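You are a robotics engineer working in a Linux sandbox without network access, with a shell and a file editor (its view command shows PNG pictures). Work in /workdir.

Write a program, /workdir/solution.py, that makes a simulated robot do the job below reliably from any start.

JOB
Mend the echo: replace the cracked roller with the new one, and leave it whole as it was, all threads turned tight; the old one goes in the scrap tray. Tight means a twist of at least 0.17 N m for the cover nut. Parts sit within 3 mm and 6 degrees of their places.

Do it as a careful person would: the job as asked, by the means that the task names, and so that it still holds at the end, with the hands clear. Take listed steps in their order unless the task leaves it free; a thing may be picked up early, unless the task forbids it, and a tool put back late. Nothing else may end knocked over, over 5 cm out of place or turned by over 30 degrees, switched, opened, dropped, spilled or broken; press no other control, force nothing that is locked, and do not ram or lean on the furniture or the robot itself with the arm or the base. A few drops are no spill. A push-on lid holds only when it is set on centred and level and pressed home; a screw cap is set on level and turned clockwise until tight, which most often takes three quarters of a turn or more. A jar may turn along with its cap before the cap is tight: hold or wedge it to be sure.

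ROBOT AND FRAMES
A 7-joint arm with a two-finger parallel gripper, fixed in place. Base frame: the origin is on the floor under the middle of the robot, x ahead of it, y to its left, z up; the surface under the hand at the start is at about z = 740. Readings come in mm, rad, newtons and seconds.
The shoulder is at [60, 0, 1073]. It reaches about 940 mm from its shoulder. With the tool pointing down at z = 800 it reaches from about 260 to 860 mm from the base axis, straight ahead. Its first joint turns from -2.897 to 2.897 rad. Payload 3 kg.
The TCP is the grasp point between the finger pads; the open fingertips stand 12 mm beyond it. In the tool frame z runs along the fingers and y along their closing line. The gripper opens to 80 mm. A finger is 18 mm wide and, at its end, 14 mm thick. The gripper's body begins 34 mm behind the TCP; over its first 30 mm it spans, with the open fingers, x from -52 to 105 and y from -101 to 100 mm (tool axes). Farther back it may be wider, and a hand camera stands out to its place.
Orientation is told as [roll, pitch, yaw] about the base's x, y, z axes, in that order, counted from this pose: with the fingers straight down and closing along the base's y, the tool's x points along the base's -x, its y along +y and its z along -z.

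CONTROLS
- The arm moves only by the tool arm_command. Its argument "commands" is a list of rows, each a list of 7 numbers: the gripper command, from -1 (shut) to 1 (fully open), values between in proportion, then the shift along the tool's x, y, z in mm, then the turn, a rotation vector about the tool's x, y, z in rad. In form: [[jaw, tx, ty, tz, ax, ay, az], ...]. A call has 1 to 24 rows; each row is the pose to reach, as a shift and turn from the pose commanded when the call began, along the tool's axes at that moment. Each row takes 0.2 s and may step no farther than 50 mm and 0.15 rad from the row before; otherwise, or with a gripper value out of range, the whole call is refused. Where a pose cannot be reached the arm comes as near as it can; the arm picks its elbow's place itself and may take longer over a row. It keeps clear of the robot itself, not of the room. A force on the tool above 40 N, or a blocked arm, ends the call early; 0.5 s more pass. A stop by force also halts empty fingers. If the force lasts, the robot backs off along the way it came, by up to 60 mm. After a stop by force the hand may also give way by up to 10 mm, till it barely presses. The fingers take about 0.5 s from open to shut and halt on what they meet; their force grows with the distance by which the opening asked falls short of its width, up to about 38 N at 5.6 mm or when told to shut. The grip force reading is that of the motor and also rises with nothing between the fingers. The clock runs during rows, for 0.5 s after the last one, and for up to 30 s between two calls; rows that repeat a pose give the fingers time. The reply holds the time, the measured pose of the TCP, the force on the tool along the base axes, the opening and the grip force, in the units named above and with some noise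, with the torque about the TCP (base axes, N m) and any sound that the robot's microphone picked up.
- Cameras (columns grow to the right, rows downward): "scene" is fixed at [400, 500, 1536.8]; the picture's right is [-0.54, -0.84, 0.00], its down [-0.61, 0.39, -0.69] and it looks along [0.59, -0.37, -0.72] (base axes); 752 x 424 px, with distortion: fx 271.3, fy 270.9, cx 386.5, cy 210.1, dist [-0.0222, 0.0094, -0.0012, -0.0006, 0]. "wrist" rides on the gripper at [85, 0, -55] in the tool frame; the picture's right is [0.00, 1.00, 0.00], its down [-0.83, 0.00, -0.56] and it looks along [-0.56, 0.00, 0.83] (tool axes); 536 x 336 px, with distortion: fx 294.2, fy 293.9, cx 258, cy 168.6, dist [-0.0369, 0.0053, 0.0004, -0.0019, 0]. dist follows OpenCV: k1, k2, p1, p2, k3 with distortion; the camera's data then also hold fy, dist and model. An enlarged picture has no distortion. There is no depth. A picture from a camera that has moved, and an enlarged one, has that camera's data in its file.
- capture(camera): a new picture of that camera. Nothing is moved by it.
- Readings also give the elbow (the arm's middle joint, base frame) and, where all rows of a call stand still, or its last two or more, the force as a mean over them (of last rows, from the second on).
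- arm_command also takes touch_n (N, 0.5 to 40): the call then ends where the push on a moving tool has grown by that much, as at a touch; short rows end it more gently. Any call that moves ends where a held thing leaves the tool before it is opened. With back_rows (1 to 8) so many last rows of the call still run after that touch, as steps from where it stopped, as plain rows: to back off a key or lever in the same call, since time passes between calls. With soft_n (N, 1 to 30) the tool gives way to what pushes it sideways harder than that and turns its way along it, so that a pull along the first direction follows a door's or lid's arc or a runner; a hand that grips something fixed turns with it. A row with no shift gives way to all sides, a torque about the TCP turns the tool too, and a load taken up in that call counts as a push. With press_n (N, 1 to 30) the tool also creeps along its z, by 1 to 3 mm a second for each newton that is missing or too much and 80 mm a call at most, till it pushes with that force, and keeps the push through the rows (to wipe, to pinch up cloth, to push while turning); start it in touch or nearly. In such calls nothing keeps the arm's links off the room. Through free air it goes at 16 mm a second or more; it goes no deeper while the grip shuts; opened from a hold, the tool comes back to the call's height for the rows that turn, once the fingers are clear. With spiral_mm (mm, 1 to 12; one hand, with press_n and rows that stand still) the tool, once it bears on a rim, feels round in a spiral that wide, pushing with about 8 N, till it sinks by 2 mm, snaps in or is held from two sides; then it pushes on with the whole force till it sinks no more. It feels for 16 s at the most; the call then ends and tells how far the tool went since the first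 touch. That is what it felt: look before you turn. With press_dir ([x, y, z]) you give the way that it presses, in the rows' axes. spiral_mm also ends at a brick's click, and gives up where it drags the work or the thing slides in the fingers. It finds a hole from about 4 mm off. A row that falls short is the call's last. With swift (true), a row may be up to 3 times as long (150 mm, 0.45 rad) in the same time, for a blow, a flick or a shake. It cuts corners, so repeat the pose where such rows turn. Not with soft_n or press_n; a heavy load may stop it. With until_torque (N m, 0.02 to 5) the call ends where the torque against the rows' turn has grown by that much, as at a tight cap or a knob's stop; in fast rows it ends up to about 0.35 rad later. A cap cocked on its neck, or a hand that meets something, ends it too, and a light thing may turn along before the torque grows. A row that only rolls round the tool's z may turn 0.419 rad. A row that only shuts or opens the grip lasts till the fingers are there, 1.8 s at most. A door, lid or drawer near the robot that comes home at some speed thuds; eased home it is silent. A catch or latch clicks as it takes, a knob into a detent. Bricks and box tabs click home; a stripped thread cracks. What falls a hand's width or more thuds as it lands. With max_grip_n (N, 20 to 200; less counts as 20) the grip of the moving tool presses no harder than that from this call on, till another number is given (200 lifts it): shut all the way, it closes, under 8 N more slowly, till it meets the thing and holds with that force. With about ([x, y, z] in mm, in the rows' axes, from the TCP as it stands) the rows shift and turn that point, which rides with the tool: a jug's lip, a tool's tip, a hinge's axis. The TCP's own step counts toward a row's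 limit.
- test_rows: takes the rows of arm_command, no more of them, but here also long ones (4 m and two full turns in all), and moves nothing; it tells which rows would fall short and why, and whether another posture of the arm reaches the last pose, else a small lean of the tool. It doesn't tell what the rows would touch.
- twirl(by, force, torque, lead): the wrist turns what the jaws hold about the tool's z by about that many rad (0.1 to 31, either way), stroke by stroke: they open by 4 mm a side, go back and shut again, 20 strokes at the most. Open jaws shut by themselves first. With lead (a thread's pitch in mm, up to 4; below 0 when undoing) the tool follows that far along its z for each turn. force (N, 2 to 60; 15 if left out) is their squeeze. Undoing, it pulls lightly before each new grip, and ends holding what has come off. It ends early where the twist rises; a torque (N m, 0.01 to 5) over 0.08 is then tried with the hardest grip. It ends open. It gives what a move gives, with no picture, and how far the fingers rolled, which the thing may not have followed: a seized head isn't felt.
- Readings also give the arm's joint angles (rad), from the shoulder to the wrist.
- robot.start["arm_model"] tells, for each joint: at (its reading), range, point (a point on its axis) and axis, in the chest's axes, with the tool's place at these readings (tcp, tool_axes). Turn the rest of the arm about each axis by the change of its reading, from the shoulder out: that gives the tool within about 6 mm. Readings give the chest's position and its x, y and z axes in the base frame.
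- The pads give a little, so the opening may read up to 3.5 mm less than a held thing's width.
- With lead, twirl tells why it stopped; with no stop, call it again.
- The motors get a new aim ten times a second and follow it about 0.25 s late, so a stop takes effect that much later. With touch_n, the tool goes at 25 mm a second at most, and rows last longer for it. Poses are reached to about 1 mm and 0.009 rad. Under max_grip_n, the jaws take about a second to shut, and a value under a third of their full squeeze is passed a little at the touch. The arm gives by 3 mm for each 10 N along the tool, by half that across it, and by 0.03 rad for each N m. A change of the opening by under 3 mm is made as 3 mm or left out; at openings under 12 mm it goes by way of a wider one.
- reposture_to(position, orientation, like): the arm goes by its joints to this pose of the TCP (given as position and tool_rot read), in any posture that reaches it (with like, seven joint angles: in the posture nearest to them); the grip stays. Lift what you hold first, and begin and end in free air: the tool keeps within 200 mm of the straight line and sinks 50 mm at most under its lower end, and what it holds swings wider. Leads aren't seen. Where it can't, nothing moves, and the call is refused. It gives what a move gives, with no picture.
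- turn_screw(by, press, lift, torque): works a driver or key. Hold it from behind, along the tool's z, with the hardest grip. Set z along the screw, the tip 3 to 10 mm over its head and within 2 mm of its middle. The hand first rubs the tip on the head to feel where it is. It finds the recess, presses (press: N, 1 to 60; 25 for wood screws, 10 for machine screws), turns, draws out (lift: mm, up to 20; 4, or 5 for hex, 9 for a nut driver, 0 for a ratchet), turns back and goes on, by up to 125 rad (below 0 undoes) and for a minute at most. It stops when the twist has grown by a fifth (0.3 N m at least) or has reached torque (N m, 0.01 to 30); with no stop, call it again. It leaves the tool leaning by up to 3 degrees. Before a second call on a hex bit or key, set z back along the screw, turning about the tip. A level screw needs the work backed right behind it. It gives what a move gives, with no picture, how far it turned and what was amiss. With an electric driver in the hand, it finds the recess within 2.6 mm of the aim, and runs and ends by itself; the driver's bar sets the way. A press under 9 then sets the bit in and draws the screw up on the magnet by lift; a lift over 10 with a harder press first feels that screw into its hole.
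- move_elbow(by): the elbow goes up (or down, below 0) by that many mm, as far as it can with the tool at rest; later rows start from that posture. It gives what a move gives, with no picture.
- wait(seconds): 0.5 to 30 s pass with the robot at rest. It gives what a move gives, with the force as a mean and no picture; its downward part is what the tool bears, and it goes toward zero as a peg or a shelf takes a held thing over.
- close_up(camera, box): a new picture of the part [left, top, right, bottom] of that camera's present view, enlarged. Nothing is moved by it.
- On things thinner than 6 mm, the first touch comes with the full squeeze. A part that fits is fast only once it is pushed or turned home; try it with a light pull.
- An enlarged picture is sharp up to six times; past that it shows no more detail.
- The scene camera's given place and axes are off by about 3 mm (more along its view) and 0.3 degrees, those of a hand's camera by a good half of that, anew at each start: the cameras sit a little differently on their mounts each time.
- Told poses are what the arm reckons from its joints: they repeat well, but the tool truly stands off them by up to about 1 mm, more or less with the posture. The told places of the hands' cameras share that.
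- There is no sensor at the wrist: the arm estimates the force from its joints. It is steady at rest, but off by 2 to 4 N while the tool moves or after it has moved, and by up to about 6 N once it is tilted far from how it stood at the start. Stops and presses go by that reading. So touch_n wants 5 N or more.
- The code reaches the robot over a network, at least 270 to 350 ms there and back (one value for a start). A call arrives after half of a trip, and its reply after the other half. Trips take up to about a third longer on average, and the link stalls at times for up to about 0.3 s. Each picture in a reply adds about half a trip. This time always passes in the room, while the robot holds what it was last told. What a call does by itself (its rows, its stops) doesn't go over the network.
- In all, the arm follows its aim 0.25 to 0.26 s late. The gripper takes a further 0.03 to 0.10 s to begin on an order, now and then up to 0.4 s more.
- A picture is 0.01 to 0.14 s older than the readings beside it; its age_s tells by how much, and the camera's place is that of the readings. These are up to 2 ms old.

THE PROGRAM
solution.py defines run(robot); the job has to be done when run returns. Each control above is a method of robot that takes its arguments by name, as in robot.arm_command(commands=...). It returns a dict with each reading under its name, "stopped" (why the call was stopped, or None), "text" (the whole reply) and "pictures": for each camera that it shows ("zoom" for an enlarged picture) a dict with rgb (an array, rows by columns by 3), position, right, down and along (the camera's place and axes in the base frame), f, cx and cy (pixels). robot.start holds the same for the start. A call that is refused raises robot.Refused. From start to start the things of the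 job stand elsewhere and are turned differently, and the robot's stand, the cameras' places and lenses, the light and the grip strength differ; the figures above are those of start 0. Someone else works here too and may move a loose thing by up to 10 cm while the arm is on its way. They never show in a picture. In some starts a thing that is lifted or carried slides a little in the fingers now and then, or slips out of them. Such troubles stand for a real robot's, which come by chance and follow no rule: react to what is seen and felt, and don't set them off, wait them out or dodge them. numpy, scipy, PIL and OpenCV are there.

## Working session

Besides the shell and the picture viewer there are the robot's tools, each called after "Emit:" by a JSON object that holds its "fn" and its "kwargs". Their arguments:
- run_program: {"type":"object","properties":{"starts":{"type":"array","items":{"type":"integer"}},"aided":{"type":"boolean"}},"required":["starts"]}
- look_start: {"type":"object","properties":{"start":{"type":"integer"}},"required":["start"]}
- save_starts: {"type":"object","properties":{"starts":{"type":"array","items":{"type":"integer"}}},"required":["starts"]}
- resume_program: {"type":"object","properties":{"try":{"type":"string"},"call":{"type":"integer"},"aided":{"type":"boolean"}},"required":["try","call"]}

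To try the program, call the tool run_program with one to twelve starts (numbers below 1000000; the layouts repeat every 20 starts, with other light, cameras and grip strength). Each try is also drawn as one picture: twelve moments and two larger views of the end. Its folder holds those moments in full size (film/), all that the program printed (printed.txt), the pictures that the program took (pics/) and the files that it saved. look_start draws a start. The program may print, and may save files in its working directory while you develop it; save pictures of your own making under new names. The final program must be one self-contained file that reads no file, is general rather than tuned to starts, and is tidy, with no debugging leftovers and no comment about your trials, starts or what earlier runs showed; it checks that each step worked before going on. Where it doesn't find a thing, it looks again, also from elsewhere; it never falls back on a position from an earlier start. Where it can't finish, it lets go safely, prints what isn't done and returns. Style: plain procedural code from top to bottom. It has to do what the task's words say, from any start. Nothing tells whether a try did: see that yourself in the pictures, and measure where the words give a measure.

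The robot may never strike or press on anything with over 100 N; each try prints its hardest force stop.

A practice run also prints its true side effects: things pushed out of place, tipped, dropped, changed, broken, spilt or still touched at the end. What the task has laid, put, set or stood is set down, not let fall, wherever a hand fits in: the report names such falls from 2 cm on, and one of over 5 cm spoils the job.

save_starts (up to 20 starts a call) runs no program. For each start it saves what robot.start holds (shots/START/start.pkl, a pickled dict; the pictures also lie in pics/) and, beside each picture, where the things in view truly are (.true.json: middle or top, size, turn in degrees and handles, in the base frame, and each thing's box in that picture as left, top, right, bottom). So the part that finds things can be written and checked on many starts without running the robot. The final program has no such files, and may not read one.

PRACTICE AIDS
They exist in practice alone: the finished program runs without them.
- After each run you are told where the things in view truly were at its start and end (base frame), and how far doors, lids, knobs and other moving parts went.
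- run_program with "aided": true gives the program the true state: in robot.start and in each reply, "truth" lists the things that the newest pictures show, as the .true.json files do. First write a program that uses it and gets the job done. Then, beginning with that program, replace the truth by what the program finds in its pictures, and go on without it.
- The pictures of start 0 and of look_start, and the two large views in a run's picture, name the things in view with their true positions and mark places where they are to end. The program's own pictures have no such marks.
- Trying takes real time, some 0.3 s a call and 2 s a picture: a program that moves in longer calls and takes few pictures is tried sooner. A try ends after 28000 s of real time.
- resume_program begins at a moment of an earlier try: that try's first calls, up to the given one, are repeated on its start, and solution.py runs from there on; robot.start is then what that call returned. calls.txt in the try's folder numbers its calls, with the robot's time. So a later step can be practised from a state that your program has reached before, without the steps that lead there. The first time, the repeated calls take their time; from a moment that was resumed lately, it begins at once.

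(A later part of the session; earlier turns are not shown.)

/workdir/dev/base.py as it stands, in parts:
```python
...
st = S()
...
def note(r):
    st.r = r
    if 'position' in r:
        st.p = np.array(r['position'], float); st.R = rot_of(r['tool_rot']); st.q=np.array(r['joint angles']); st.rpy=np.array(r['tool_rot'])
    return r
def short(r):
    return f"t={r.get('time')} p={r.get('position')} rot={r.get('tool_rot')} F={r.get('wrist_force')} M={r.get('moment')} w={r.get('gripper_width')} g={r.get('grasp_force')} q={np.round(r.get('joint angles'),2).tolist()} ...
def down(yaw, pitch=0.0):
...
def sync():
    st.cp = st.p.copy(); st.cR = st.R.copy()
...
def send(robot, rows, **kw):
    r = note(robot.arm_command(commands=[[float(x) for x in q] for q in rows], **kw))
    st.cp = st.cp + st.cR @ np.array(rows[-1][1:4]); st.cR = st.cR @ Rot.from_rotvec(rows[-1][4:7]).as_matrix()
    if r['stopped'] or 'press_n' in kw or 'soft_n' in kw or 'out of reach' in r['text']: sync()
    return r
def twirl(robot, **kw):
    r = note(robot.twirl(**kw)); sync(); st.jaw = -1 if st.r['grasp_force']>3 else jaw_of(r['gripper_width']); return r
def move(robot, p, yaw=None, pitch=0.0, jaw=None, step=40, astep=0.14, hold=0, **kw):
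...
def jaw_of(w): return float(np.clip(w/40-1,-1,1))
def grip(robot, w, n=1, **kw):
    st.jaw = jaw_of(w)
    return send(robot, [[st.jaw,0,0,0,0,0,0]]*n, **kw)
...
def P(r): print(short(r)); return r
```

View /workdir/pics/m.jpg

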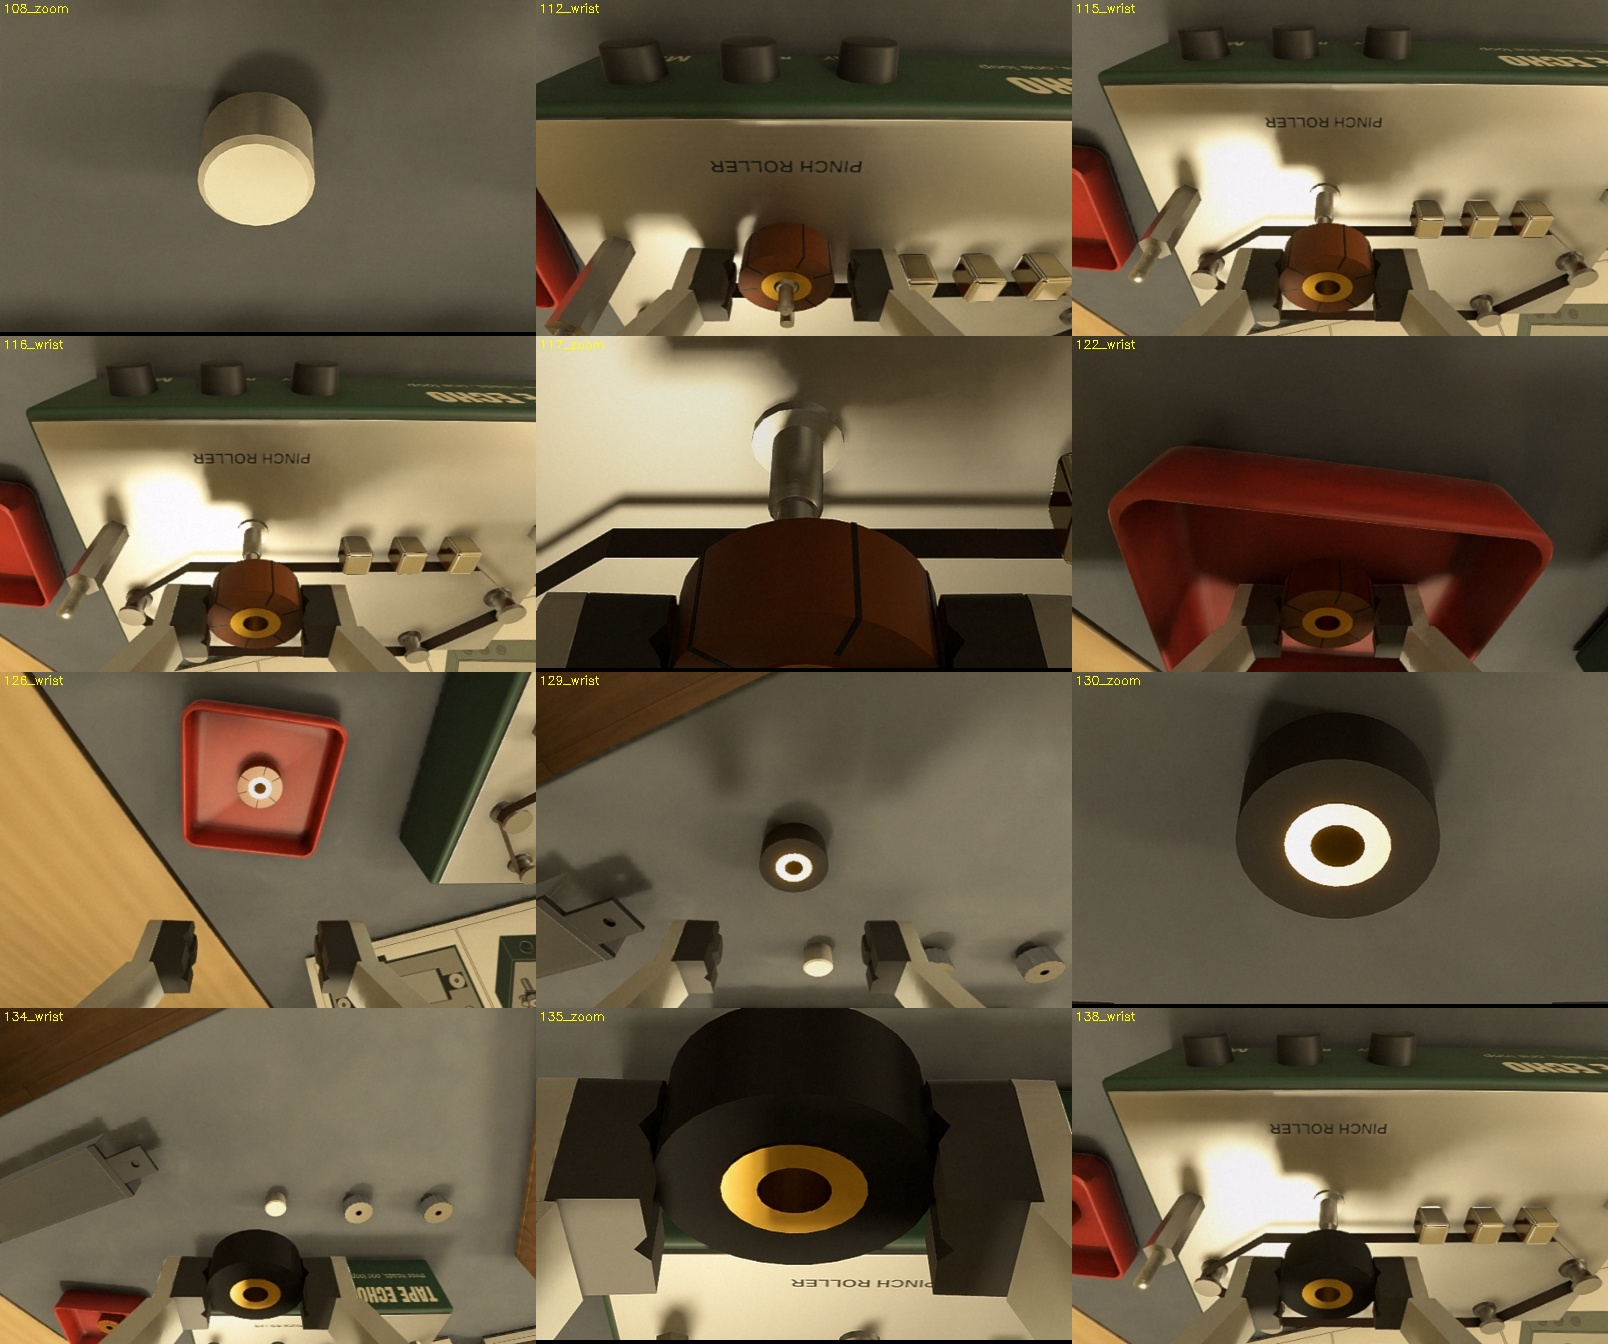

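```bash
cd /workdir; cat dev/base.py > solution.py; cat >> solution.py <<'EOF'
def run(robot):
    note(robot.wait(seconds=0.5)); sync(); st.jaw=-1
    c = np.array([642.9,380.4,826]); yaw = np.radians(-67)
    ex = np.array([np.cos(yaw), np.sin(yaw),0]); ey = np.array([-np.sin(yaw), np.cos(yaw),0]); ez=np.array([0,0,1.])
    Y = yaw+np.pi/2
    s = np.array([657.5,347.3,0])
    def at(p,z): return np.array([p[0],p[1],z])
    def T(): 
        r=robot.capture(camera='wrist')
        for t in r['truth']:
            if t['name'] in ('new roller','roller cap','tape echo'): print('     ',t['name'],t['centre'],t['yaw'],t['tilt'],t['foot_top_z'])
        return r
    for o in (0*ex, 1.2*ex, 2*ex, -1.2*ey, -2*ey, 1.2*ey, 2*ey, 0*ex):
        print('offset',o@ex,o@ey)
        move(robot, at(s+o,848), Y)
        P(move(robot, at(s+o,814), Y, touch_n=7))
        if st.r['stopped'] and st.p[2]>821: T()
    P(grip(robot,40)); T(); P(move(robot, at(s,880), Y))
    q=[538,292]
    P(move(robot, at(q,880), Y)); P(move(robot, at(q,775), Y)); P(move(robot, at(q,754), Y, touch_n=6))
    P(grip(robot,0,max_grip_n=200)); P(move(robot, at(q,880), Y)); P(move(robot, at(s,880), Y)); P(move(robot, at(s,848), Y)); T()
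    for o in (2*ex, 1.2*ex, -2*ey, -1.2*ey, 0*ex):
        print('offset',o@ex,o@ey)
        move(robot, at(s+o,848), Y)
        P(move(robot, at(s+o,828), Y, touch_n=6))
    T()
    P(send(robot, [[-1,0,0,0,0,0,0]]*10, press_n=15)); T()
    P(send(robot, [[-1,0,0,0,0,0,0]]*10, press_n=25)); T()
EOF
```

```text
(no output)
```

Emit:
{"fn": "resume_program", "kwargs": {"try": "runs/009_start8", "call": 122, "aided": true}}

```text
start 8: the program ran to its end; ended at 568 s after 47 calls; force stops 0; side effects: te collar is still touched; picture: runs/010_start8/film.png
truly, at the start (base frame, mm): tape echo middle [661.0, 388.0, 794.0], turned -67.0 degrees; new roller middle [471.0, 246.0, 747.0], turned 109.0 degrees; head cover middle [643.0, 380.0, 826.0], turned -67.0 degrees; cover nut middle [604.0, 470.0, 844.0], turned -67.0 degrees; cover nut middle [682.0, 290.0, 844.0], turned -67.0 degrees; cracked roller middle [657.0, 347.0, 811.0], turned -67.0 degrees; scrap tray top [785.0, 184.0, 744.0], turned 16.0 degrees
truly, at the end (base frame, mm): tape echo middle [660.0, 388.0, 794.0], turned -67.0 degrees; new roller middle [657.0, 347.0, 811.0], turned 109.0 degrees; head cover middle [605.0, 106.0, 750.0], turned -44.0 degrees; roller cap middle [664.0, 351.0, 828.0], turned -85.0 degrees; cover nut middle [485.0, 422.0, 747.0], turned 98.0 degrees; cover nut middle [512.0, 358.0, 747.0], turned 98.0 degrees; cracked roller middle [786.0, 186.0, 751.0], turned -61.0 degrees; scrap tray top [786.0, 184.0, 744.0], turned 16.0 degrees; scrap tray middle [786.0, 184.0, 753.0], turned 16.0 degrees; echo leaflet middle [876.0, 533.0, 873.0], turned -44.0 degrees; caddy middle [328.0, 540.0, 766.0], turned -45.0 degrees
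ine, as far along as the tool got
offset 2.3152790189365032e-17 -2.0
t=555.1 p=[656.4, 346.7, 832.2] rot=[0.003, 0.004, 0.406] F=[-0.2, -0.3, 0.1] M=[0.08, -0.04, 0.14] w=16.8 g=47.4 q=[0.39, 0.74, 0.16, 1.62, -0.15, 0.79, 0.2] stop=stopped in row 1: the force on the tool changed by as much as was asked; the commanded pose now lies on the row's line, as far along as the tool got heard=snap stopped in row 1=the force on the tool changed by as much as was asked; the commanded pose now lies on the row's line, as far along as the tool got
offset 2.5876477780301102e-17 -1.2000000000000002
t=558.0 p=[655.9, 346.6, 832.6] rot=[-0.005, 0.0, 0.398] F=[1.0, 0.9, -0.8] M=[0.03, 0.06, 0.21] w=16.8 g=46.7 q=[0.39, 0.74, 0.15, 1.63, -0.15, 0.79, 0.22] stop=stopped in row 1: the force on the tool changed by as much as was asked; the commanded pose now lies on the row's line, as far along as the tool got heard=snap stopped in row 1=the force on the tool changed by as much as was asked; the commanded pose now lies on the row's line, as far along as the tool got
offset 0.0 0.0
t=560.8 p=[657.2, 347.4, 840.5] rot=[0.002, -0.005, 0.407] F=[-1.5, 0.5, 2.1] M=[-0.02, -0.2, 0.03] w=16.8 g=47.1 q=[0.39, 0.73, 0.16, 1.63, -0.15, 0.8, 0.21] stop=stopped in row 1: the force on the tool changed by as much as was asked; the commanded pose now lies on the row's line, as far along as the tool got stopped in row 1=the force on the tool changed by as much as was asked; the commanded pose now lies on the row's line, as far along as the tool got
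      tape echo [660.0, 388.0, 794.0] -67.0 0 [740.0, 847.0]
      new roller [657.0, 347.0, 811.0] 109.0 0 [804.0, 818.0]
      roller cap [658.0, 348.0, 833.0] -79.0 1 [826.0, 839.0]
t=564.1 p=[659.3, 348.8, 839.8] rot=[0.002, -0.012, 0.407] F=[-1.1, -0.1, 14.7] M=[0.04, -0.12, 0.04] w=16.8 g=46.3 q=[0.39, 0.73, 0.16, 1.62, -0.15, 0.79, 0.21] stop=None mean force=[-3.15, -0.66, 13.33]
      tape echo [660.0, 388.0, 794.0] -67.0 0 [740.0, 847.0]
      new roller [657.0, 347.0, 811.0] 109.0 0 [804.0, 818.0]
      roller cap [660.0, 350.0, 832.0] -79.0 0 [826.0, 839.0]
t=567.5 p=[664.2, 350.3, 832.6] rot=[0.003, -0.028, 0.407] F=[8.9, 4.2, 24.0] M=[-0.05, -0.26, 0.08] w=16.4 g=47.5 q=[0.39, 0.75, 0.16, 1.61, -0.15, 0.76, 0.21] stop=None mean force=[4.65, 1.99, 20.73]
      tape echo [660.0, 388.0, 794.0] -67.0 0 [740.0, 847.0]
      new roller [657.0, 347.0, 811.0] 109.0 3 [803.0, 819.0]
      roller cap [664.0, 351.0, 828.0] -85.0 36 [816.0, 839.0]
```

```bash
cd /workdir; cat runs/010_start8/printed.txt | sed 's/q=\[[^]]*\]//; s/M=\[[^]]*\]//; s/the force on the tool changed by as much as was asked; the commanded pose now lies on the row.s line, as far along as the tool got//g' | cut -c1-250 ;  tail -2 runs/010_start8/calls.txt
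```

```text
offset 0.0 0.0
t=509.4 p=[657.8, 347.4, 818.8] rot=[-0.002, -0.002, 0.407] F=[-1.0, -0.2, 1.5]  w=30.4 g=17.0  stop=stopped in row 1:  stopped in row 1=
offset 1.2 -1.8744186794659664e-17
t=513.1 p=[658.2, 346.8, 818.5] rot=[0.004, 0.005, 0.398] F=[-0.5, 0.9, 0.6]  w=30.4 g=17.0  stop=stopped in row 1:  stopped in row 1=
offset 2.0 -2.3152790189365032e-17
t=515.6 p=[657.3, 344.7, 840.9] rot=[-0.002, -0.002, 0.398] F=[-0.7, 0.1, 0.1]  w=30.4 g=16.9  stop=stopped in row 1:  stopped in row 1=
      tape echo [661.0, 388.0, 794.0] -67.0 0 [740.0, 847.0]
      new roller [656.0, 345.0, 833.0] 109.0 0 [826.0, 840.0]
      roller cap [538.0, 292.0, 746.0] -76.0 0 [740.0, 752.0]
offset 2.5876477780301102e-17 -1.2000000000000002
t=519.0 p=[657.1, 346.8, 833.0] rot=[-0.002, -0.002, 0.406] F=[-0.9, -0.8, 1.6]  w=30.4 g=16.9  stop=stopped in row 1:  stopped in row 1=
      tape echo [661.0, 388.0, 794.0] -67.0 0 [740.0, 847.0]
      new roller [656.0, 347.0, 826.0] 110.0 0 [819.0, 833.0]
      roller cap [538.0, 292.0, 746.0] -76.0 0 [740.0, 752.0]
offset 2.3152790189365032e-17 -2.0
t=522.0 p=[655.4, 347.0, 841.2] rot=[0.003, 0.006, 0.398] F=[-1.1, 0.4, 0.3]  w=30.4 g=17.0  stop=stopped in row 1:  stopped in row 1=
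      tape echo [661.0, 388.0, 794.0] -67.0 0 [740.0, 847.0]
      new roller [654.0, 347.0, 834.0] 109.0 0 [827.0, 841.0]
      roller cap [538.0, 292.0, 746.0] -76.0 0 [740.0, 752.0]
offset -2.5876477780301102e-17 1.2000000000000002
t=526.0 p=[658.7, 347.6, 818.4] rot=[-0.002, -0.002, 0.407] F=[-0.9, -0.1, 1.4]  w=30.4 g=16.5  stop=stopped in row 1:  stopped in row 1=
offset -2.3152790189365032e-17 2.0
t=528.7 p=[659.2, 348.1, 833.3] rot=[-0.002, -0.002, 0.398] F=[-0.9, 0.2, 0.3]  w=30.4 g=16.6  stop=stopped in row 1:  stopped in row 1=
      tape echo [661.0, 388.0, 794.0] -67.0 0 [740.0, 847.0]
      new roller [658.0, 348.0, 826.0] 109.0 4 [818.0, 834.0]
      roller cap [538.0, 292.0, 746.0] -76.0 0 [740.0, 752.0]
offset 0.0 0.0
t=532.7 p=[658.4, 347.6, 818.4] rot=[0.004, 0.003, 0.407] F=[-1.3, 0.7, 0.5]  w=30.4 g=17.1  stop=stopped in row 1:  stopped in row 1=
t=534.0 p=[658.0, 347.4, 818.4] rot=[0.004, 0.003, 0.407] F=[-0.8, 0.4, -0.3]  w=40.6 g=0.0  stop=None mean force=[-0.83, 0.53, -0.12]
      tape echo [661.0, 388.0, 794.0] -67.0 0 [740.0, 847.0]
      new roller [657.0, 348.0, 811.0] 109.0 0 [804.0, 818.0]
      roller cap [538.0, 292.0, 746.0] -76.0 0 [740.0, 752.0]
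t=535.9 p=[656.1, 347.1, 879.8] rot=[-0.002, -0.003, 0.397] F=[-0.3, 0.6, 0.3]  w=40.6 g=0.2  stop=None
t=537.5 p=[536.5, 292.2, 879.6] rot=[0.0, -0.007, 0.398] F=[-0.4, 0.7, -0.6]  w=40.6 g=0.1  stop=None
t=538.9 p=[537.2, 292.1, 775.1] rot=[-0.002, -0.002, 0.398] F=[-1.1, 0.1, 0.2]  w=40.6 g=0.0  stop=None
t=540.6 p=[536.9, 291.8, 754.0] rot=[-0.002, -0.002, 0.398] F=[-1.1, 0.3, 1.2]  w=40.6 g=0.0  stop=None
t=541.9 p=[536.9, 291.7, 754.2] rot=[-0.002, -0.004, 0.398] F=[-1.1, 0.3, 1.3]  w=16.8 g=47.3  stop=None mean force=[-1.06, 0.34, 1.29]
t=543.6 p=[536.0, 291.6, 879.5] rot=[-0.002, -0.002, 0.398] F=[-0.5, 1.1, -0.9]  w=16.8 g=46.4  stop=None
t=545.2 p=[657.0, 347.4, 879.6] rot=[-0.002, -0.002, 0.398] F=[-1.0, 0.3, -0.2]  w=16.8 g=46.7  stop=None
t=546.4 p=[656.6, 346.9, 848.3] rot=[-0.002, -0.004, 0.398] F=[0.0, 0.6, 0.5]  w=16.8 g=46.7  stop=None
      tape echo [661.0, 388.0, 794.0] -67.0 0 [740.0, 847.0]
      new roller [657.0, 348.0, 811.0] 109.0 0 [804.0, 818.0]
      roller cap [657.0, 348.0, 841.0] -79.0 0 [834.0, 847.0]
offset 2.0 -2.3152790189365032e-17
t=549.8 p=[656.5, 346.2, 833.5] rot=[0.0, -0.004, 0.398] F=[-0.6, 2.7, 1.5]  w=16.8 g=46.8  stop=stopped in row 1:  stopped in row 1=
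offset 1.2 -1.8744186794659664e-17
t=552.3 p=[659.0, 344.6, 840.2] rot=[-0.002, -0.002, 0.398] F=[-0.7, -0.5, 1.1]  w=16.8 g=47.1  stop=stopped in row 1:  stopped in row 1=
offset 2.3152790189365032e-17 -2.0
t=555.1 p=[656.4, 346.7, 832.2] rot=[0.003, 0.004, 0.406] F=[-0.2, -0.3, 0.1]  w=16.8 g=47.4  stop=stopped in row 1:  heard=snap stopped in row 1=
offset 2.5876477780301102e-17 -1.2000000000000002
t=558.0 p=[655.9, 346.6, 832.6] rot=[-0.005, 0.0, 0.398] F=[1.0, 0.9, -0.8]  w=16.8 g=46.7  stop=stopped in row 1:  heard=snap stopped in row 1=
offset 0.0 0.0
t=560.8 p=[657.2, 347.4, 840.5] rot=[0.002, -0.005, 0.407] F=[-1.5, 0.5, 2.1]  w=16.8 g=47.1  stop=stopped in row 1:  stopped in row 1=
      tape echo [660.0, 388.0, 794.0] -67.0 0 [740.0, 847.0]
      new roller [657.0, 347.0, 811.0] 109.0 0 [804.0, 818.0]
      roller cap [658.0, 348.0, 833.0] -79.0 1 [826.0, 839.0]
t=564.1 p=[659.3, 348.8, 839.8] rot=[0.002, -0.012, 0.407] F=[-1.1, -0.1, 14.7]  w=16.8 g=46.3  stop=None mean force=[-3.15, -0.66, 13.33]
      tape echo [660.0, 388.0, 794.0] -67.0 0 [740.0, 847.0]
      new roller [657.0, 347.0, 811.0] 109.0 0 [804.0, 818.0]
      roller cap [660.0, 350.0, 832.0] -79.0 0 [826.0, 839.0]
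t=567.5 p=[664.2, 350.3, 832.6] rot=[0.003, -0.028, 0.407] F=[8.9, 4.2, 24.0]  w=16.4 g=47.5  stop=None mean force=[4.65, 1.99, 20.73]
      tape echo [660.0, 388.0, 794.0] -67.0 0 [740.0, 847.0]
      new roller [657.0, 347.0, 811.0] 109.0 3 [803.0, 819.0]
      roller cap [664.0, 351.0, 828.0] -85.0 36 [816.0, 839.0]
168 567.5 s arm_command
169 567.8 s capture
```

```bash
cd /workdir; grep -E " 546\.[0-9]" runs/010_start8/calls.txt; sed -i "s/for k in r if k not in ('stopped',/for k in r if not k.startswith('stopped') and k not in ('stopped',/; s/stop={r.get('stopped')}/stop={str(r.get('stopped'))[:60]}/" dev/base.py; cat dev/base.py > solution.py; cat >> solution.py <<'EOF'
def run(robot):
    note(robot.wait(seconds=0.5)); sync(); st.jaw=-1
    c = np.array([642.9,380.4,826]); yaw = np.radians(-67)
    ex = np.array([np.cos(yaw), np.sin(yaw),0]); ey = np.array([-np.sin(yaw), np.cos(yaw),0]); ez=np.array([0,0,1.])
    Y = yaw+np.pi/2
    s = np.array([656.6,347.0,0])
    def at(p,z): return np.array([p[0],p[1],z])
    def T(names=('roller cap',)): 
        r=robot.capture(camera='wrist')
        for t in r['truth']:
            if t['name'] in names: print('     ',t['name'],t['centre'],t['yaw'],t['tilt'],t['foot_top_z'])
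        return r
    for o in (2.2*ex, -2.2*ey, 2.2*ey):
        print('offset',o@ex,o@ey)
        move(robot, at(s+o,848), Y)
        P(move(robot, at(s+o,828), Y, touch_n=6))
        r=P(send(robot, [[-1,0,0,0,0,0,0]]*3, press_n=12, spiral_mm=4)); T()
        last=st.p.copy()
        if o@ey<2: P(move(robot, at(st.p,848)))
    P(grip(robot,36)); P(move(robot, at(s,890), Y)); T()
    P(move(robot, [605,105,900], -np.pi/4, jaw=1))
    P(move(robot, [605,105,780], -np.pi/4))
    P(move(robot, [605,105,755.5], -np.pi/4, touch_n=6))
    P(grip(robot, 0, max_grip_n=25))
    P(move(robot, [605,105,900], -np.pi/4))
    P(move(robot, at(c,900), yaw))
    P(move(robot, at(c,855), yaw)); T(('head cover',))
    c0=np.array([642.4,379.0,0])
    for o in (0*ex, 1*ex, 2*ex, -1*ex, -2*ex, 1*ey, -1*ey, 2*ey, 0*ex):
        print('offset',o@ex,o@ey)
        move(robot, at(c0+o,852), yaw)
        P(move(robot, at(c0+o,826), yaw, touch_n=6)); T(('head cover',))
EOF
```

```text
153 546.4 s arm_command
154 546.7 s capture
```

Emit:
{"fn": "resume_program", "kwargs": {"try": "runs/010_start8", "call": 154, "aided": true}}

```text
start 8: the program ran to its end; ended at 626 s after 53 calls; force stops 0; side effects: te cover is still touched; picture: runs/011_start8/film.png
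truly, at the start (base frame, mm): tape echo middle [661.0, 388.0, 794.0], turned -67.0 degrees; new roller middle [471.0, 246.0, 747.0], turned 109.0 degrees; head cover middle [643.0, 380.0, 826.0], turned -67.0 degrees; cover nut middle [604.0, 470.0, 844.0], turned -67.0 degrees; cover nut middle [682.0, 290.0, 844.0], turned -67.0 degrees; cracked roller middle [657.0, 347.0, 811.0], turned -67.0 degrees; scrap tray top [785.0, 184.0, 744.0], turned 16.0 degrees
truly, at the end (base frame, mm): tape echo middle [660.0, 388.0, 794.0], turned -67.0 degrees; head cover middle [642.0, 379.0, 826.0], turned -67.0 degrees; cover nut middle [485.0, 422.0, 747.0], turned 98.0 degrees; cover nut middle [512.0, 358.0, 747.0], turned 98.0 degrees; cracked roller middle [786.0, 186.0, 751.0], turned -61.0 degrees; scrap tray top [786.0, 184.0, 744.0], turned 16.0 degrees; scrap tray middle [786.0, 184.0, 753.0], turned 16.0 degrees; echo leaflet middle [876.0, 533.0, 873.0], turned -44.0 degrees; caddy middle [328.0, 540.0, 766.0], turned -45.0 degrees
rot=[0.005, -0.002, -1.171] F=[-0.4, 0.7, 1.3] M=[0.02, -0.09, 0.02] w=49.5 g=21.3 q=[0.62, 0.72, -0.05, 1.61, 0.05, 0.81, 1.72] stop=stopped in row 1: the force on the tool changed by as much a
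      head cover [643.0, 378.0, 840.0] -67.0 0 [830.0, 850.0]
offset 2.0 -2.3152790189365032e-17
t=604.4 p=[643.3, 377.1, 845.3] rot=[-0.004, 0.003, -1.171] F=[-0.4, 0.1, 1.3] M=[-0.11, 0.01, 0.11] w=49.5 g=21.4 q=[0.62, 0.72, -0.05, 1.6, 0.05, 0.82, 1.71] stop=stopped in row 1: the force on the tool changed by as much a
      head cover [643.0, 377.0, 840.0] -67.0 0 [830.0, 850.0]
offset -1.0 1.1576395094682516e-17
t=608.2 p=[641.5, 380.2, 831.2] rot=[0.003, -0.002, -1.171] F=[-1.5, 0.0, 1.1] M=[-0.07, -0.13, 0.05] w=49.5 g=21.9 q=[0.63, 0.75, -0.06, 1.6, 0.05, 0.79, 1.72] stop=stopped in row 1: the force on the tool changed by as much a
      head cover [642.0, 381.0, 826.0] -67.0 0 [816.0, 836.0]
offset -2.0 2.3152790189365032e-17
t=611.8 p=[642.0, 380.2, 831.1] rot=[0.002, -0.002, -1.166] F=[-1.0, -0.3, 2.3] M=[0.03, 0.05, 0.01] w=49.5 g=21.8 q=[0.63, 0.75, -0.06, 1.6, 0.05, 0.79, 1.72] stop=stopped in row 1: the force on the tool changed by as much a
      head cover [642.0, 381.0, 826.0] -66.0 0 [816.0, 836.0]
offset -1.1576395094682516e-17 1.0
t=615.2 p=[642.8, 379.4, 837.9] rot=[-0.002, -0.005, -1.166] F=[0.1, 0.5, -0.4] M=[-0.06, -0.03, -0.06] w=49.5 g=21.5 q=[0.63, 0.74, -0.06, 1.6, 0.05, 0.81, 1.72] stop=stopped in row 1: the force on the tool changed by as much a
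      head cover [643.0, 380.0, 833.0] -67.0 1 [822.0, 845.0]
offset 1.1576395094682516e-17 -1.0
t=618.8 p=[642.1, 379.1, 830.8] rot=[-0.003, 0.005, -1.171] F=[1.1, 0.6, 2.0] M=[-0.27, -0.02, 0.14] w=49.5 g=21.6 q=[0.62, 0.75, -0.05, 1.6, 0.06, 0.8, 1.71] stop=stopped in row 1: the force on the tool changed by as much a
      head cover [642.0, 379.0, 826.0] -67.0 0 [816.0, 836.0]
offset -2.3152790189365032e-17 2.0
t=621.9 p=[644.3, 379.7, 844.7] rot=[0.002, 0.001, -1.171] F=[-1.5, -0.4, 1.7] M=[-0.04, -0.08, 0.01] w=49.5 g=21.5 q=[0.63, 0.73, -0.06, 1.6, 0.06, 0.82, 1.72] stop=stopped in row 1: the force on the tool changed by as much a
      head cover [644.0, 380.0, 840.0] -67.0 0 [830.0, 850.0]
offset 0.0 0.0
t=625.6 p=[642.1, 379.0, 830.9] rot=[0.002, 0.001, -1.171] F=[-0.6, 0.7, 0.9] M=[0.0, -0.05, 0.12] w=49.5 g=21.9 q=[0.63, 0.75, -0.06, 1.6, 0.06, 0.79, 1.71] stop=stopped in row 1: the force on the tool changed by as much a
      head cover [642.0, 379.0, 826.0] -67.0 0 [816.0, 836.0]
```

```bash
cd /workdir; cat runs/011_start8/printed.txt | sed 's/q=\[[^]]*\]//; s/M=\[[^]]*\]//' | cut -c1-330 ;  tail -2 runs/011_start8/calls.txt
```

```text
offset 2.2 3.732185104451726e-17
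t=551.1 p=[656.8, 346.3, 833.6] rot=[-0.002, -0.004, 0.398] F=[-1.2, 0.3, 1.7]  w=16.8 g=46.6  stop=stopped in row 1: the force on the tool changed by as much a
t=555.9 p=[656.3, 346.5, 832.3] rot=[0.003, 0.002, 0.402] F=[0.0, 0.0, -0.1]  w=16.8 g=47.3  stop=stopped in row 3: it sank and bears again, or is held from t mean force=[-2.27, 0.88, 7.85] the tool went since the first touch=[-0.6, 0.3, -1.0] heard=snap
      roller cap [657.0, 347.0, 825.0] -76.0 1 [818.0, 831.0]
t=557.5 p=[656.3, 346.6, 848.1] rot=[-0.011, 0.0, 0.392] F=[0.0, 1.0, -0.4]  w=16.8 g=47.3  stop=None heard=pop
offset -2.2471145458426795e-17 -2.2
t=560.3 p=[655.6, 346.4, 832.6] rot=[-0.007, 0.0, 0.394] F=[0.3, 0.8, -0.3]  w=16.8 g=47.1  stop=stopped in row 1: the force on the tool changed by as much a heard=snap
t=566.0 p=[655.7, 346.4, 832.6] rot=[-0.002, 0.0, 0.405] F=[-0.7, 0.1, 0.4]  w=16.8 g=46.8  stop=stopped in row 3: it sank and bears again, or is held from t mean force=[-2.43, -1.56, 9.27] the tool went since the first touch=[0.2, 0.0, -0.1]
      roller cap [657.0, 347.0, 825.0] -77.0 1 [818.0, 831.0]
t=567.6 p=[656.0, 346.4, 847.7] rot=[-0.009, 0.007, 0.396] F=[-0.7, 0.9, -0.8]  w=16.8 g=47.3  stop=None heard=pop
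offset 2.2471145458426795e-17 2.2
t=570.1 p=[659.4, 348.7, 840.5] rot=[-0.009, 0.005, 0.398] F=[-0.3, 0.9, 0.3]  w=16.8 g=46.7  stop=stopped in row 1: the force on the tool changed by as much a
t=577.5 p=[655.6, 346.0, 832.5] rot=[-0.007, 0.002, 0.403] F=[0.7, -0.7, 0.9]  w=16.8 g=47.0  stop=stopped in row 3: it sank and bears again, or is held from t mean force=[-0.61, 0.09, 7.21] the tool went since the first touch=[-3.9, -2.6, -7.5] heard=snap
      roller cap [656.0, 347.0, 825.0] -78.0 0 [819.0, 831.0]
t=579.2 p=[655.6, 346.0, 832.4] rot=[-0.007, 0.002, 0.403] F=[-0.2, -0.6, 0.7]  w=35.9 g=0.1  stop=None mean force=[-0.12, -0.6, 0.77]
t=580.5 p=[656.3, 347.3, 889.4] rot=[0.0, 0.0, 0.394] F=[-1.0, -0.4, -0.1]  w=35.9 g=0.0  stop=None
      roller cap [656.0, 347.0, 825.0] -78.0 0 [819.0, 831.0]
t=583.6 p=[604.3, 105.3, 899.6] rot=[0.002, -0.003, -0.789] F=[-0.8, 0.9, -0.5]  w=80.0 g=0.0  stop=None
t=585.2 p=[603.7, 105.0, 779.4] rot=[-0.002, -0.003, -0.785] F=[-0.9, 0.1, 0.9]  w=80.0 g=0.1  stop=None
t=587.0 p=[603.9, 105.4, 754.9] rot=[-0.002, -0.003, -0.785] F=[-1.5, -0.1, 0.4]  w=80.0 g=0.1  stop=None
t=589.5 p=[603.9, 105.4, 755.1] rot=[-0.002, -0.003, -0.785] F=[-1.6, -0.5, 0.9]  w=49.5 g=20.9  stop=None mean force=[-1.56, -0.14, 0.36]
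t=591.1 p=[604.2, 105.3, 899.2] rot=[-0.004, -0.003, -0.785] F=[-0.8, 0.2, -0.3]  w=49.5 g=21.7  stop=None
t=593.3 p=[643.2, 380.1, 899.9] rot=[-0.002, 0.004, -1.171] F=[-0.1, -0.6, -0.6]  w=49.5 g=21.9  stop=None
t=594.5 p=[643.0, 380.8, 854.8] rot=[-0.002, 0.005, -1.169] F=[-1.3, 0.8, -0.1]  w=49.5 g=21.5  stop=None
      head cover [643.0, 381.0, 850.0] -66.0 0 [839.0, 860.0]
offset 0.0 0.0
t=598.2 p=[642.6, 379.3, 831.5] rot=[-0.002, 0.004, -1.171] F=[-1.5, 0.3, 1.3]  w=49.5 g=21.4  stop=stopped in row 1: the force on the tool changed by as much a
      head cover [643.0, 380.0, 826.0] -67.0 0 [816.0, 836.0]
offset 1.0 -1.1576395094682516e-17
t=601.3 p=[643.2, 378.0, 845.4] rot=[0.005, -0.002, -1.171] F=[-0.4, 0.7, 1.3]  w=49.5 g=21.3  stop=stopped in row 1: the force on the tool changed by as much a
      head cover [643.0, 378.0, 840.0] -67.0 0 [830.0, 850.0]
offset 2.0 -2.3152790189365032e-17
t=604.4 p=[643.3, 377.1, 845.3] rot=[-0.004, 0.003, -1.171] F=[-0.4, 0.1, 1.3]  w=49.5 g=21.4  stop=stopped in row 1: the force on the tool changed by as much a
      head cover [643.0, 377.0, 840.0] -67.0 0 [830.0, 850.0]
offset -1.0 1.1576395094682516e-17
t=608.2 p=[641.5, 380.2, 831.2] rot=[0.003, -0.002, -1.171] F=[-1.5, 0.0, 1.1]  w=49.5 g=21.9  stop=stopped in row 1: the force on the tool changed by as much a
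      head cover [642.0, 381.0, 826.0] -67.0 0 [816.0, 836.0]
offset -2.0 2.3152790189365032e-17
t=611.8 p=[642.0, 380.2, 831.1] rot=[0.002, -0.002, -1.166] F=[-1.0, -0.3, 2.3]  w=49.5 g=21.8  stop=stopped in row 1: the force on the tool changed by as much a
      head cover [642.0, 381.0, 826.0] -66.0 0 [816.0, 836.0]
offset -1.1576395094682516e-17 1.0
t=615.2 p=[642.8, 379.4, 837.9] rot=[-0.002, -0.005, -1.166] F=[0.1, 0.5, -0.4]  w=49.5 g=21.5  stop=stopped in row 1: the force on the tool changed by as much a
      head cover [643.0, 380.0, 833.0] -67.0 1 [822.0, 845.0]
offset 1.1576395094682516e-17 -1.0
t=618.8 p=[642.1, 379.1, 830.8] rot=[-0.003, 0.005, -1.171] F=[1.1, 0.6, 2.0]  w=49.5 g=21.6  stop=stopped in row 1: the force on the tool changed by as much a
      head cover [642.0, 379.0, 826.0] -67.0 0 [816.0, 836.0]
offset -2.3152790189365032e-17 2.0
t=621.9 p=[644.3, 379.7, 844.7] rot=[0.002, 0.001, -1.171] F=[-1.5, -0.4, 1.7]  w=49.5 g=21.5  stop=stopped in row 1: the force on the tool changed by as much a
      head cover [644.0, 380.0, 840.0] -67.0 0 [830.0, 850.0]
offset 0.0 0.0
t=625.6 p=[642.1, 379.0, 830.9] rot=[0.002, 0.001, -1.171] F=[-0.6, 0.7, 0.9]  w=49.5 g=21.9  stop=stopped in row 1: the force on the tool changed by as much a
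      head cover [642.0, 379.0, 826.0] -67.0 0 [816.0, 836.0]
206 625.6 s arm_command
207 625.9 s capture
```

```bash
cd /workdir; cat dev/base.py > solution.py; cat >> solution.py <<'EOF'
def run(robot):
    note(robot.wait(seconds=0.5)); sync(); st.jaw=-1
    c = np.array([642.6,380.1,826]); yaw = np.radians(-67)
    ex = np.array([np.cos(yaw), np.sin(yaw),0]); ey = np.array([-np.sin(yaw), np.cos(yaw),0]); ez=np.array([0,0,1.])
    Y = yaw+np.pi/2
    def at(p,z): return np.array([p[0],p[1],z])
    def T(names=('cover nut','head cover','tape echo')): 
        r=robot.capture(camera='wrist')
        for t in r['truth']:
            if t['name'] in names: print('     ',t['name'],t['centre'],t['yaw'],t['tilt'],t['foot_top_z'])
        return r
    P(grip(robot,70)); P(move(robot, at(c,900)))
    for q,s in (([485,422],[603.4,469.7]),([512,358],[681.4,290.5])):
        s=at(s,0)
        P(move(robot, at(q,900), Y, jaw=jaw_of(44))); P(move(robot, at(q,775), Y)); P(move(robot, at(q,755), Y, touch_n=6))
        P(grip(robot,0,max_grip_n=20)); P(move(robot, at(q,900), Y)); P(move(robot, at(s,900), Y))
        for o in ((1*ex, 2*ex, -1*ex, -2*ex, 1*ey, 2*ey, -1*ey, -2*ey, 0*ex) if q[0]==485 else (0*ex,)):
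            print('offset',o@ex,o@ey)
            move(robot, at(s+o,866), Y)
            P(move(robot, at(s+o,848), Y, touch_n=6))
        T()
        for i in range(4):
            r = P(twirl(robot, by=31, force=20, lead=0.8, torque=0.25)); print(r['stopped']); T()
            if r['stopped']: break
        P(move(robot, at(st.p,900)))
EOF
```

```text
(no output)
```

Emit:
{"fn": "resume_program", "kwargs": {"try": "runs/011_start8", "call": 207, "aided": true}}

```text
start 8: the program ran to its end; ended at 962 s after 49 calls; force stops 0; side effects: none; picture: runs/012_start8/film.png
truly, at the start (base frame, mm): tape echo middle [661.0, 388.0, 794.0], turned -67.0 degrees; new roller middle [471.0, 246.0, 747.0], turned 109.0 degrees; head cover middle [643.0, 380.0, 826.0], turned -67.0 degrees; cover nut middle [604.0, 470.0, 844.0], turned -67.0 degrees; cover nut middle [682.0, 290.0, 844.0], turned -67.0 degrees; cracked roller middle [657.0, 347.0, 811.0], turned -67.0 degrees; scrap tray top [785.0, 184.0, 744.0], turned 16.0 degrees
truly, at the end (base frame, mm): tape echo middle [660.0, 387.0, 794.0], turned -67.0 degrees; head cover middle [642.0, 379.0, 826.0], turned -67.0 degrees; cover nut middle [594.0, 506.0, 747.0], turned 63.0 degrees; cover nut middle [681.0, 290.0, 844.0], turned 72.0 degrees; cracked roller middle [786.0, 186.0, 751.0], turned -61.0 degrees; scrap tray top [786.0, 184.0, 744.0], turned 16.0 degrees; scrap tray middle [786.0, 184.0, 753.0], turned 16.0 degrees; echo leaflet middle [876.0, 533.0, 873.0], turned -44.0 degrees; caddy middle [328.0, 540.0, 766.0], turned -45.0 degrees
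=[-0.4, 0.8, 0.7] M=[-0.16, 0.0, 0.16] w=22.6 g=19.7 q=[0.29, 0.68, 0.17, 1.65, -0.14, 0.82, 0.12] stop=stopped in row 1: the force on the tool changed by as much a
      tape echo [660.0, 388.0, 794.0] -67.0 0 [740.0, 847.0]
      head cover [642.0, 379.0, 826.0] -67.0 0 [816.0, 836.0]
      cover nut [594.0, 506.0, 747.0] 63.0 180 [740.0, 755.0]
      cover nut [681.0, 290.0, 848.0] 98.0 0 [841.0, 856.0]
t=764.5 p=[680.9, 289.3, 854.6] rot=[-0.005, 0.0, -1.71] F=[-1.6, 0.3, 0.8] M=[-0.07, -0.14, 0.05] w=35.9 g=0.1 q=[0.65, 0.7, -0.25, 1.65, 0.22, 0.83, 2.01] stop=None mean force=[-1.59, 0.39, 0.73] fingers rolled=17.802 strokes=7
None
      tape echo [660.0, 387.0, 794.0] -67.0 0 [740.0, 847.0]
      head cover [642.0, 379.0, 826.0] -67.0 0 [816.0, 836.0]
      cover nut [594.0, 506.0, 747.0] 63.0 180 [740.0, 755.0]
      cover nut [681.0, 290.0, 846.0] 157.0 0 [839.0, 854.0]
t=833.9 p=[680.8, 289.2, 853.9] rot=[-0.005, 0.016, -1.715] F=[1.0, 0.0, -0.6] M=[0.03, 0.11, -0.01] w=35.9 g=0.1 q=[0.65, 0.7, -0.25, 1.66, 0.24, 0.82, 2.0] stop=None mean force=[0.97, 0.12, -0.64] fingers rolled=18.85 strokes=7
None
      tape echo [660.0, 387.0, 794.0] -67.0 0 [740.0, 847.0]
      head cover [642.0, 379.0, 826.0] -67.0 0 [816.0, 836.0]
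      cover nut [594.0, 506.0, 747.0] 63.0 180 [740.0, 755.0]
      cover nut [681.0, 290.0, 844.0] 157.0 0 [836.0, 851.0]
t=894.8 p=[680.6, 288.9, 854.1] rot=[0.002, 0.014, -1.709] F=[0.2, 0.4, -0.7] M=[0.07, -0.01, -0.03] w=36.3 g=0.1 q=[0.66, 0.69, -0.26, 1.66, 0.24, 0.81, 2.0] stop=None mean force=[0.2, 0.34, -0.59] fingers rolled=15.708 strokes=6
None
      tape echo [660.0, 387.0, 794.0] -67.0 0 [740.0, 847.0]
      head cover [642.0, 379.0, 826.0] -67.0 0 [816.0, 836.0]
      cover nut [594.0, 506.0, 747.0] 63.0 180 [740.0, 755.0]
      cover nut [681.0, 290.0, 844.0] 76.0 0 [836.0, 851.0]
t=960.4 p=[680.6, 288.0, 853.4] rot=[0.0, 0.014, -1.698] F=[0.7, 0.8, -0.1] M=[0.07, 0.13, 0.05] w=37.1 g=0.0 q=[0.65, 0.7, -0.26, 1.66, 0.24, 0.81, 1.99] stop=None mean force=[0.66, 0.82, -0.13] fingers rolled=15.708 strokes=6
None
      tape echo [660.0, 387.0, 794.0] -67.0 0 [740.0, 847.0]
      head cover [642.0, 379.0, 826.0] -67.0 0 [816.0, 836.0]
      cover nut [594.0, 506.0, 747.0] 63.0 180 [740.0, 755.0]
      cover nut [681.0, 290.0, 844.0] 72.0 0 [836.0, 851.0]
t=962.1 p=[680.4, 288.0, 899.5] rot=[-0.003, 0.003, -1.698] F=[0.5, -0.2, 0.1] M=[0.05, 0.13, -0.14] w=37.1 g=0.0 q=[0.67, 0.62, -0.28, 1.65, 0.21, 0.9, 2.01] stop=None
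```

```bash
cd /workdir; cat runs/012_start8/printed.txt | sed 's/q=\[[^]]*\]//' | cut -c1-330 ;  tail -2 runs/012_start8/calls.txt
```

```text
t=628.6 p=[642.1, 379.1, 831.0] rot=[0.002, 0.001, -1.171] F=[-0.8, 0.5, 0.5] M=[-0.04, -0.1, 0.14] w=69.8 g=0.0  stop=None mean force=[-0.76, 0.58, 0.5]
t=629.9 p=[641.6, 379.9, 899.0] rot=[-0.007, 0.0, -1.169] F=[-0.4, 0.0, 0.2] M=[0.03, -0.04, 0.04] w=69.8 g=0.1  stop=None
t=633.1 p=[484.4, 421.9, 900.2] rot=[0.0, 0.0, 0.407] F=[0.6, 0.5, 0.0] M=[0.02, 0.0, -0.05] w=45.6 g=0.0  stop=None
t=634.8 p=[484.7, 421.7, 774.9] rot=[0.0, 0.002, 0.405] F=[-1.2, 0.8, -0.2] M=[-0.08, -0.2, 0.04] w=45.6 g=0.1  stop=None
t=636.4 p=[484.8, 421.4, 754.9] rot=[0.0, 0.002, 0.403] F=[-0.3, 0.0, 0.5] M=[-0.06, -0.04, 0.02] w=45.6 g=0.1  stop=None
t=638.6 p=[484.7, 421.1, 754.3] rot=[0.0, 0.002, 0.405] F=[-0.3, -0.1, 0.5] M=[-0.02, -0.03, -0.01] w=23.0 g=19.7  stop=None mean force=[-0.26, -0.08, 0.54]
t=640.3 p=[484.3, 421.2, 899.6] rot=[0.0, 0.003, 0.405] F=[0.1, 0.9, -1.4] M=[-0.13, 0.02, 0.01] w=23.0 g=19.5  stop=None
t=641.9 p=[603.2, 469.2, 899.9] rot=[0.0, 0.002, 0.405] F=[-1.3, 0.2, 0.0] M=[-0.02, -0.2, -0.07] w=23.0 g=19.4  stop=None
offset 1.0 -1.1576395094682516e-17
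t=644.6 p=[603.2, 469.4, 857.4] rot=[0.0, 0.0, 0.405] F=[-0.4, 0.3, 1.8] M=[-0.01, -0.06, 0.12] w=22.6 g=19.6  stop=stopped in row 1: the force on the tool changed by as much a
offset 2.0 -2.3152790189365032e-17
t=647.1 p=[604.7, 467.0, 864.7] rot=[-0.002, 0.005, 0.398] F=[-0.9, 0.6, 0.7] M=[0.01, -0.03, 0.07] w=22.6 g=18.9  stop=stopped in row 1: the force on the tool changed by as much a
offset -1.0 1.1576395094682516e-17
t=649.4 p=[602.9, 471.0, 864.1] rot=[-0.005, -0.002, 0.405] F=[-1.6, 0.0, 0.5] M=[-0.12, -0.23, 0.05] w=22.6 g=19.2  stop=stopped in row 1: the force on the tool changed by as much a
offset -2.0 2.3152790189365032e-17
t=651.8 p=[602.1, 471.1, 864.2] rot=[0.005, 0.0, 0.396] F=[-1.7, -0.5, 1.2] M=[0.19, -0.15, -0.01] w=22.6 g=18.9  stop=stopped in row 1: the force on the tool changed by as much a
offset -1.1576395094682516e-17 1.0
t=654.1 p=[604.4, 469.9, 863.9] rot=[-0.002, 0.005, 0.405] F=[-1.5, -0.2, 0.9] M=[0.02, -0.08, -0.01] w=22.6 g=19.2  stop=stopped in row 1: the force on the tool changed by as much a
offset -2.3152790189365032e-17 2.0
t=656.5 p=[605.7, 470.6, 863.7] rot=[0.002, -0.005, 0.405] F=[-1.0, -0.6, 0.5] M=[0.04, -0.01, -0.01] w=22.6 g=19.1  stop=stopped in row 1: the force on the tool changed by as much a
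offset 1.1576395094682516e-17 -1.0
t=659.2 p=[602.6, 468.9, 857.5] rot=[0.0, 0.0, 0.396] F=[-0.8, -0.7, 1.7] M=[0.15, -0.14, 0.08] w=22.6 g=19.4  stop=stopped in row 1: the force on the tool changed by as much a
offset 2.3152790189365032e-17 -2.0
t=661.9 p=[601.8, 468.5, 859.1] rot=[-0.002, -0.002, 0.403] F=[-0.2, 0.7, 1.6] M=[-0.09, -0.04, 0.06] w=22.6 g=19.1  stop=stopped in row 1: the force on the tool changed by as much a
offset 0.0 0.0
t=664.3 p=[603.2, 470.6, 865.1] rot=[0.0, 0.0, 0.405] F=[-1.1, 1.5, -0.3] M=[-0.15, -0.01, -0.01] w=22.6 g=19.5  stop=stopped in row 1: the force on the tool changed by as much a
      tape echo [660.0, 388.0, 794.0] -67.0 0 [740.0, 847.0]
      head cover [642.0, 379.0, 826.0] -67.0 0 [816.0, 836.0]
      cover nut [604.0, 472.0, 855.0] 98.0 3 [846.0, 863.0]
      cover nut [512.0, 358.0, 747.0] 98.0 0 [740.0, 755.0]
t=685.6 p=[602.4, 471.2, 862.7] rot=[0.002, 0.005, 1.801] F=[0.6, 0.3, 1.5] M=[0.01, 0.13, 0.02] w=0.0 g=0.0  stop=the grip shut on nothing mean force=[0.58, 0.36, 1.49] heard=thud fingers rolled=1.745 strokes=2
the grip shut on nothing
      tape echo [660.0, 388.0, 794.0] -67.0 0 [740.0, 847.0]
      head cover [642.0, 379.0, 826.0] -67.0 0 [816.0, 836.0]
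      cover nut [594.0, 506.0, 747.0] 63.0 180 [740.0, 755.0]
      cover nut [512.0, 358.0, 747.0] 98.0 0 [740.0, 755.0]
t=687.9 p=[602.1, 470.9, 898.9] rot=[0.0, -0.002, 1.801] F=[-0.5, 0.2, 0.8] M=[-0.01, -0.03, 0.12] w=0.0 g=0.0  stop=None
t=690.9 p=[511.0, 357.5, 899.2] rot=[0.002, -0.002, 0.4] F=[1.4, 0.9, 0.0] M=[0.01, 0.24, 0.03] w=44.5 g=0.1  stop=None
t=693.2 p=[511.6, 358.0, 775.0] rot=[0.002, 0.0, 0.401] F=[-0.4, 0.3, -0.7] M=[0.01, -0.13, -0.05] w=44.5 g=0.1  stop=None
t=694.9 p=[512.4, 357.6, 755.3] rot=[0.002, 0.0, 0.401] F=[-1.0, 0.0, 0.9] M=[0.0, -0.12, 0.13] w=44.5 g=0.0  stop=None
t=697.1 p=[512.4, 357.4, 755.3] rot=[0.002, 0.0, 0.401] F=[-1.0, 0.0, 0.9] M=[0.0, -0.1, 0.14] w=22.6 g=19.5  stop=None mean force=[-1.0, 0.02, 0.9]
t=698.8 p=[511.7, 357.4, 899.8] rot=[0.002, 0.002, 0.401] F=[-0.4, 0.2, -1.7] M=[0.11, -0.06, -0.01] w=22.6 g=19.6  stop=None
t=700.6 p=[682.0, 290.9, 900.3] rot=[0.003, 0.0, 0.403] F=[-1.0, 0.9, -0.9] M=[-0.13, -0.06, -0.08] w=22.6 g=20.0  stop=None
offset 0.0 0.0
t=703.4 p=[681.4, 289.5, 856.0] rot=[0.002, -0.002, 0.401] F=[-0.4, 0.8, 0.7] M=[-0.16, 0.0, 0.16] w=22.6 g=19.7  stop=stopped in row 1: the force on the tool changed by as much a
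      tape echo [660.0, 388.0, 794.0] -67.0 0 [740.0, 847.0]
      head cover [642.0, 379.0, 826.0] -67.0 0 [816.0, 836.0]
      cover nut [594.0, 506.0, 747.0] 63.0 180 [740.0, 755.0]
      cover nut [681.0, 290.0, 848.0] 98.0 0 [841.0, 856.0]
t=764.5 p=[680.9, 289.3, 854.6] rot=[-0.005, 0.0, -1.71] F=[-1.6, 0.3, 0.8] M=[-0.07, -0.14, 0.05] w=35.9 g=0.1  stop=None mean force=[-1.59, 0.39, 0.73] fingers rolled=17.802 strokes=7
None
      tape echo [660.0, 387.0, 794.0] -67.0 0 [740.0, 847.0]
      head cover [642.0, 379.0, 826.0] -67.0 0 [816.0, 836.0]
      cover nut [594.0, 506.0, 747.0] 63.0 180 [740.0, 755.0]
      cover nut [681.0, 290.0, 846.0] 157.0 0 [839.0, 854.0]
t=833.9 p=[680.8, 289.2, 853.9] rot=[-0.005, 0.016, -1.715] F=[1.0, 0.0, -0.6] M=[0.03, 0.11, -0.01] w=35.9 g=0.1  stop=None mean force=[0.97, 0.12, -0.64] fingers rolled=18.85 strokes=7
None
      tape echo [660.0, 387.0, 794.0] -67.0 0 [740.0, 847.0]
      head cover [642.0, 379.0, 826.0] -67.0 0 [816.0, 836.0]
      cover nut [594.0, 506.0, 747.0] 63.0 180 [740.0, 755.0]
      cover nut [681.0, 290.0, 844.0] 157.0 0 [836.0, 851.0]
t=894.8 p=[680.6, 288.9, 854.1] rot=[0.002, 0.014, -1.709] F=[0.2, 0.4, -0.7] M=[0.07, -0.01, -0.03] w=36.3 g=0.1  stop=None mean force=[0.2, 0.34, -0.59] fingers rolled=15.708 strokes=6
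None
      tape echo [660.0, 387.0, 794.0] -67.0 0 [740.0, 847.0]
      head cover [642.0, 379.0, 826.0] -67.0 0 [816.0, 836.0]
      cover nut [594.0, 506.0, 747.0] 63.0 180 [740.0, 755.0]
      cover nut [681.0, 290.0, 844.0] 76.0 0 [836.0, 851.0]
t=960.4 p=[680.6, 288.0, 853.4] rot=[0.0, 0.014, -1.698] F=[0.7, 0.8, -0.1] M=[0.07, 0.13, 0.05] w=37.1 g=0.0  stop=None mean force=[0.66, 0.82, -0.13] fingers rolled=15.708 strokes=6
None
      tape echo [660.0, 387.0, 794.0] -67.0 0 [740.0, 847.0]
      head cover [642.0, 379.0, 826.0] -67.0 0 [816.0, 836.0]
      cover nut [594.0, 506.0, 747.0] 63.0 180 [740.0, 755.0]
      cover nut [681.0, 290.0, 844.0] 72.0 0 [836.0, 851.0]
t=962.1 p=[680.4, 288.0, 899.5] rot=[-0.003, 0.003, -1.698] F=[0.5, -0.2, 0.1] M=[0.05, 0.13, -0.14] w=37.1 g=0.0  stop=None
255 960.7 s capture
256 962.1 s arm_command
```

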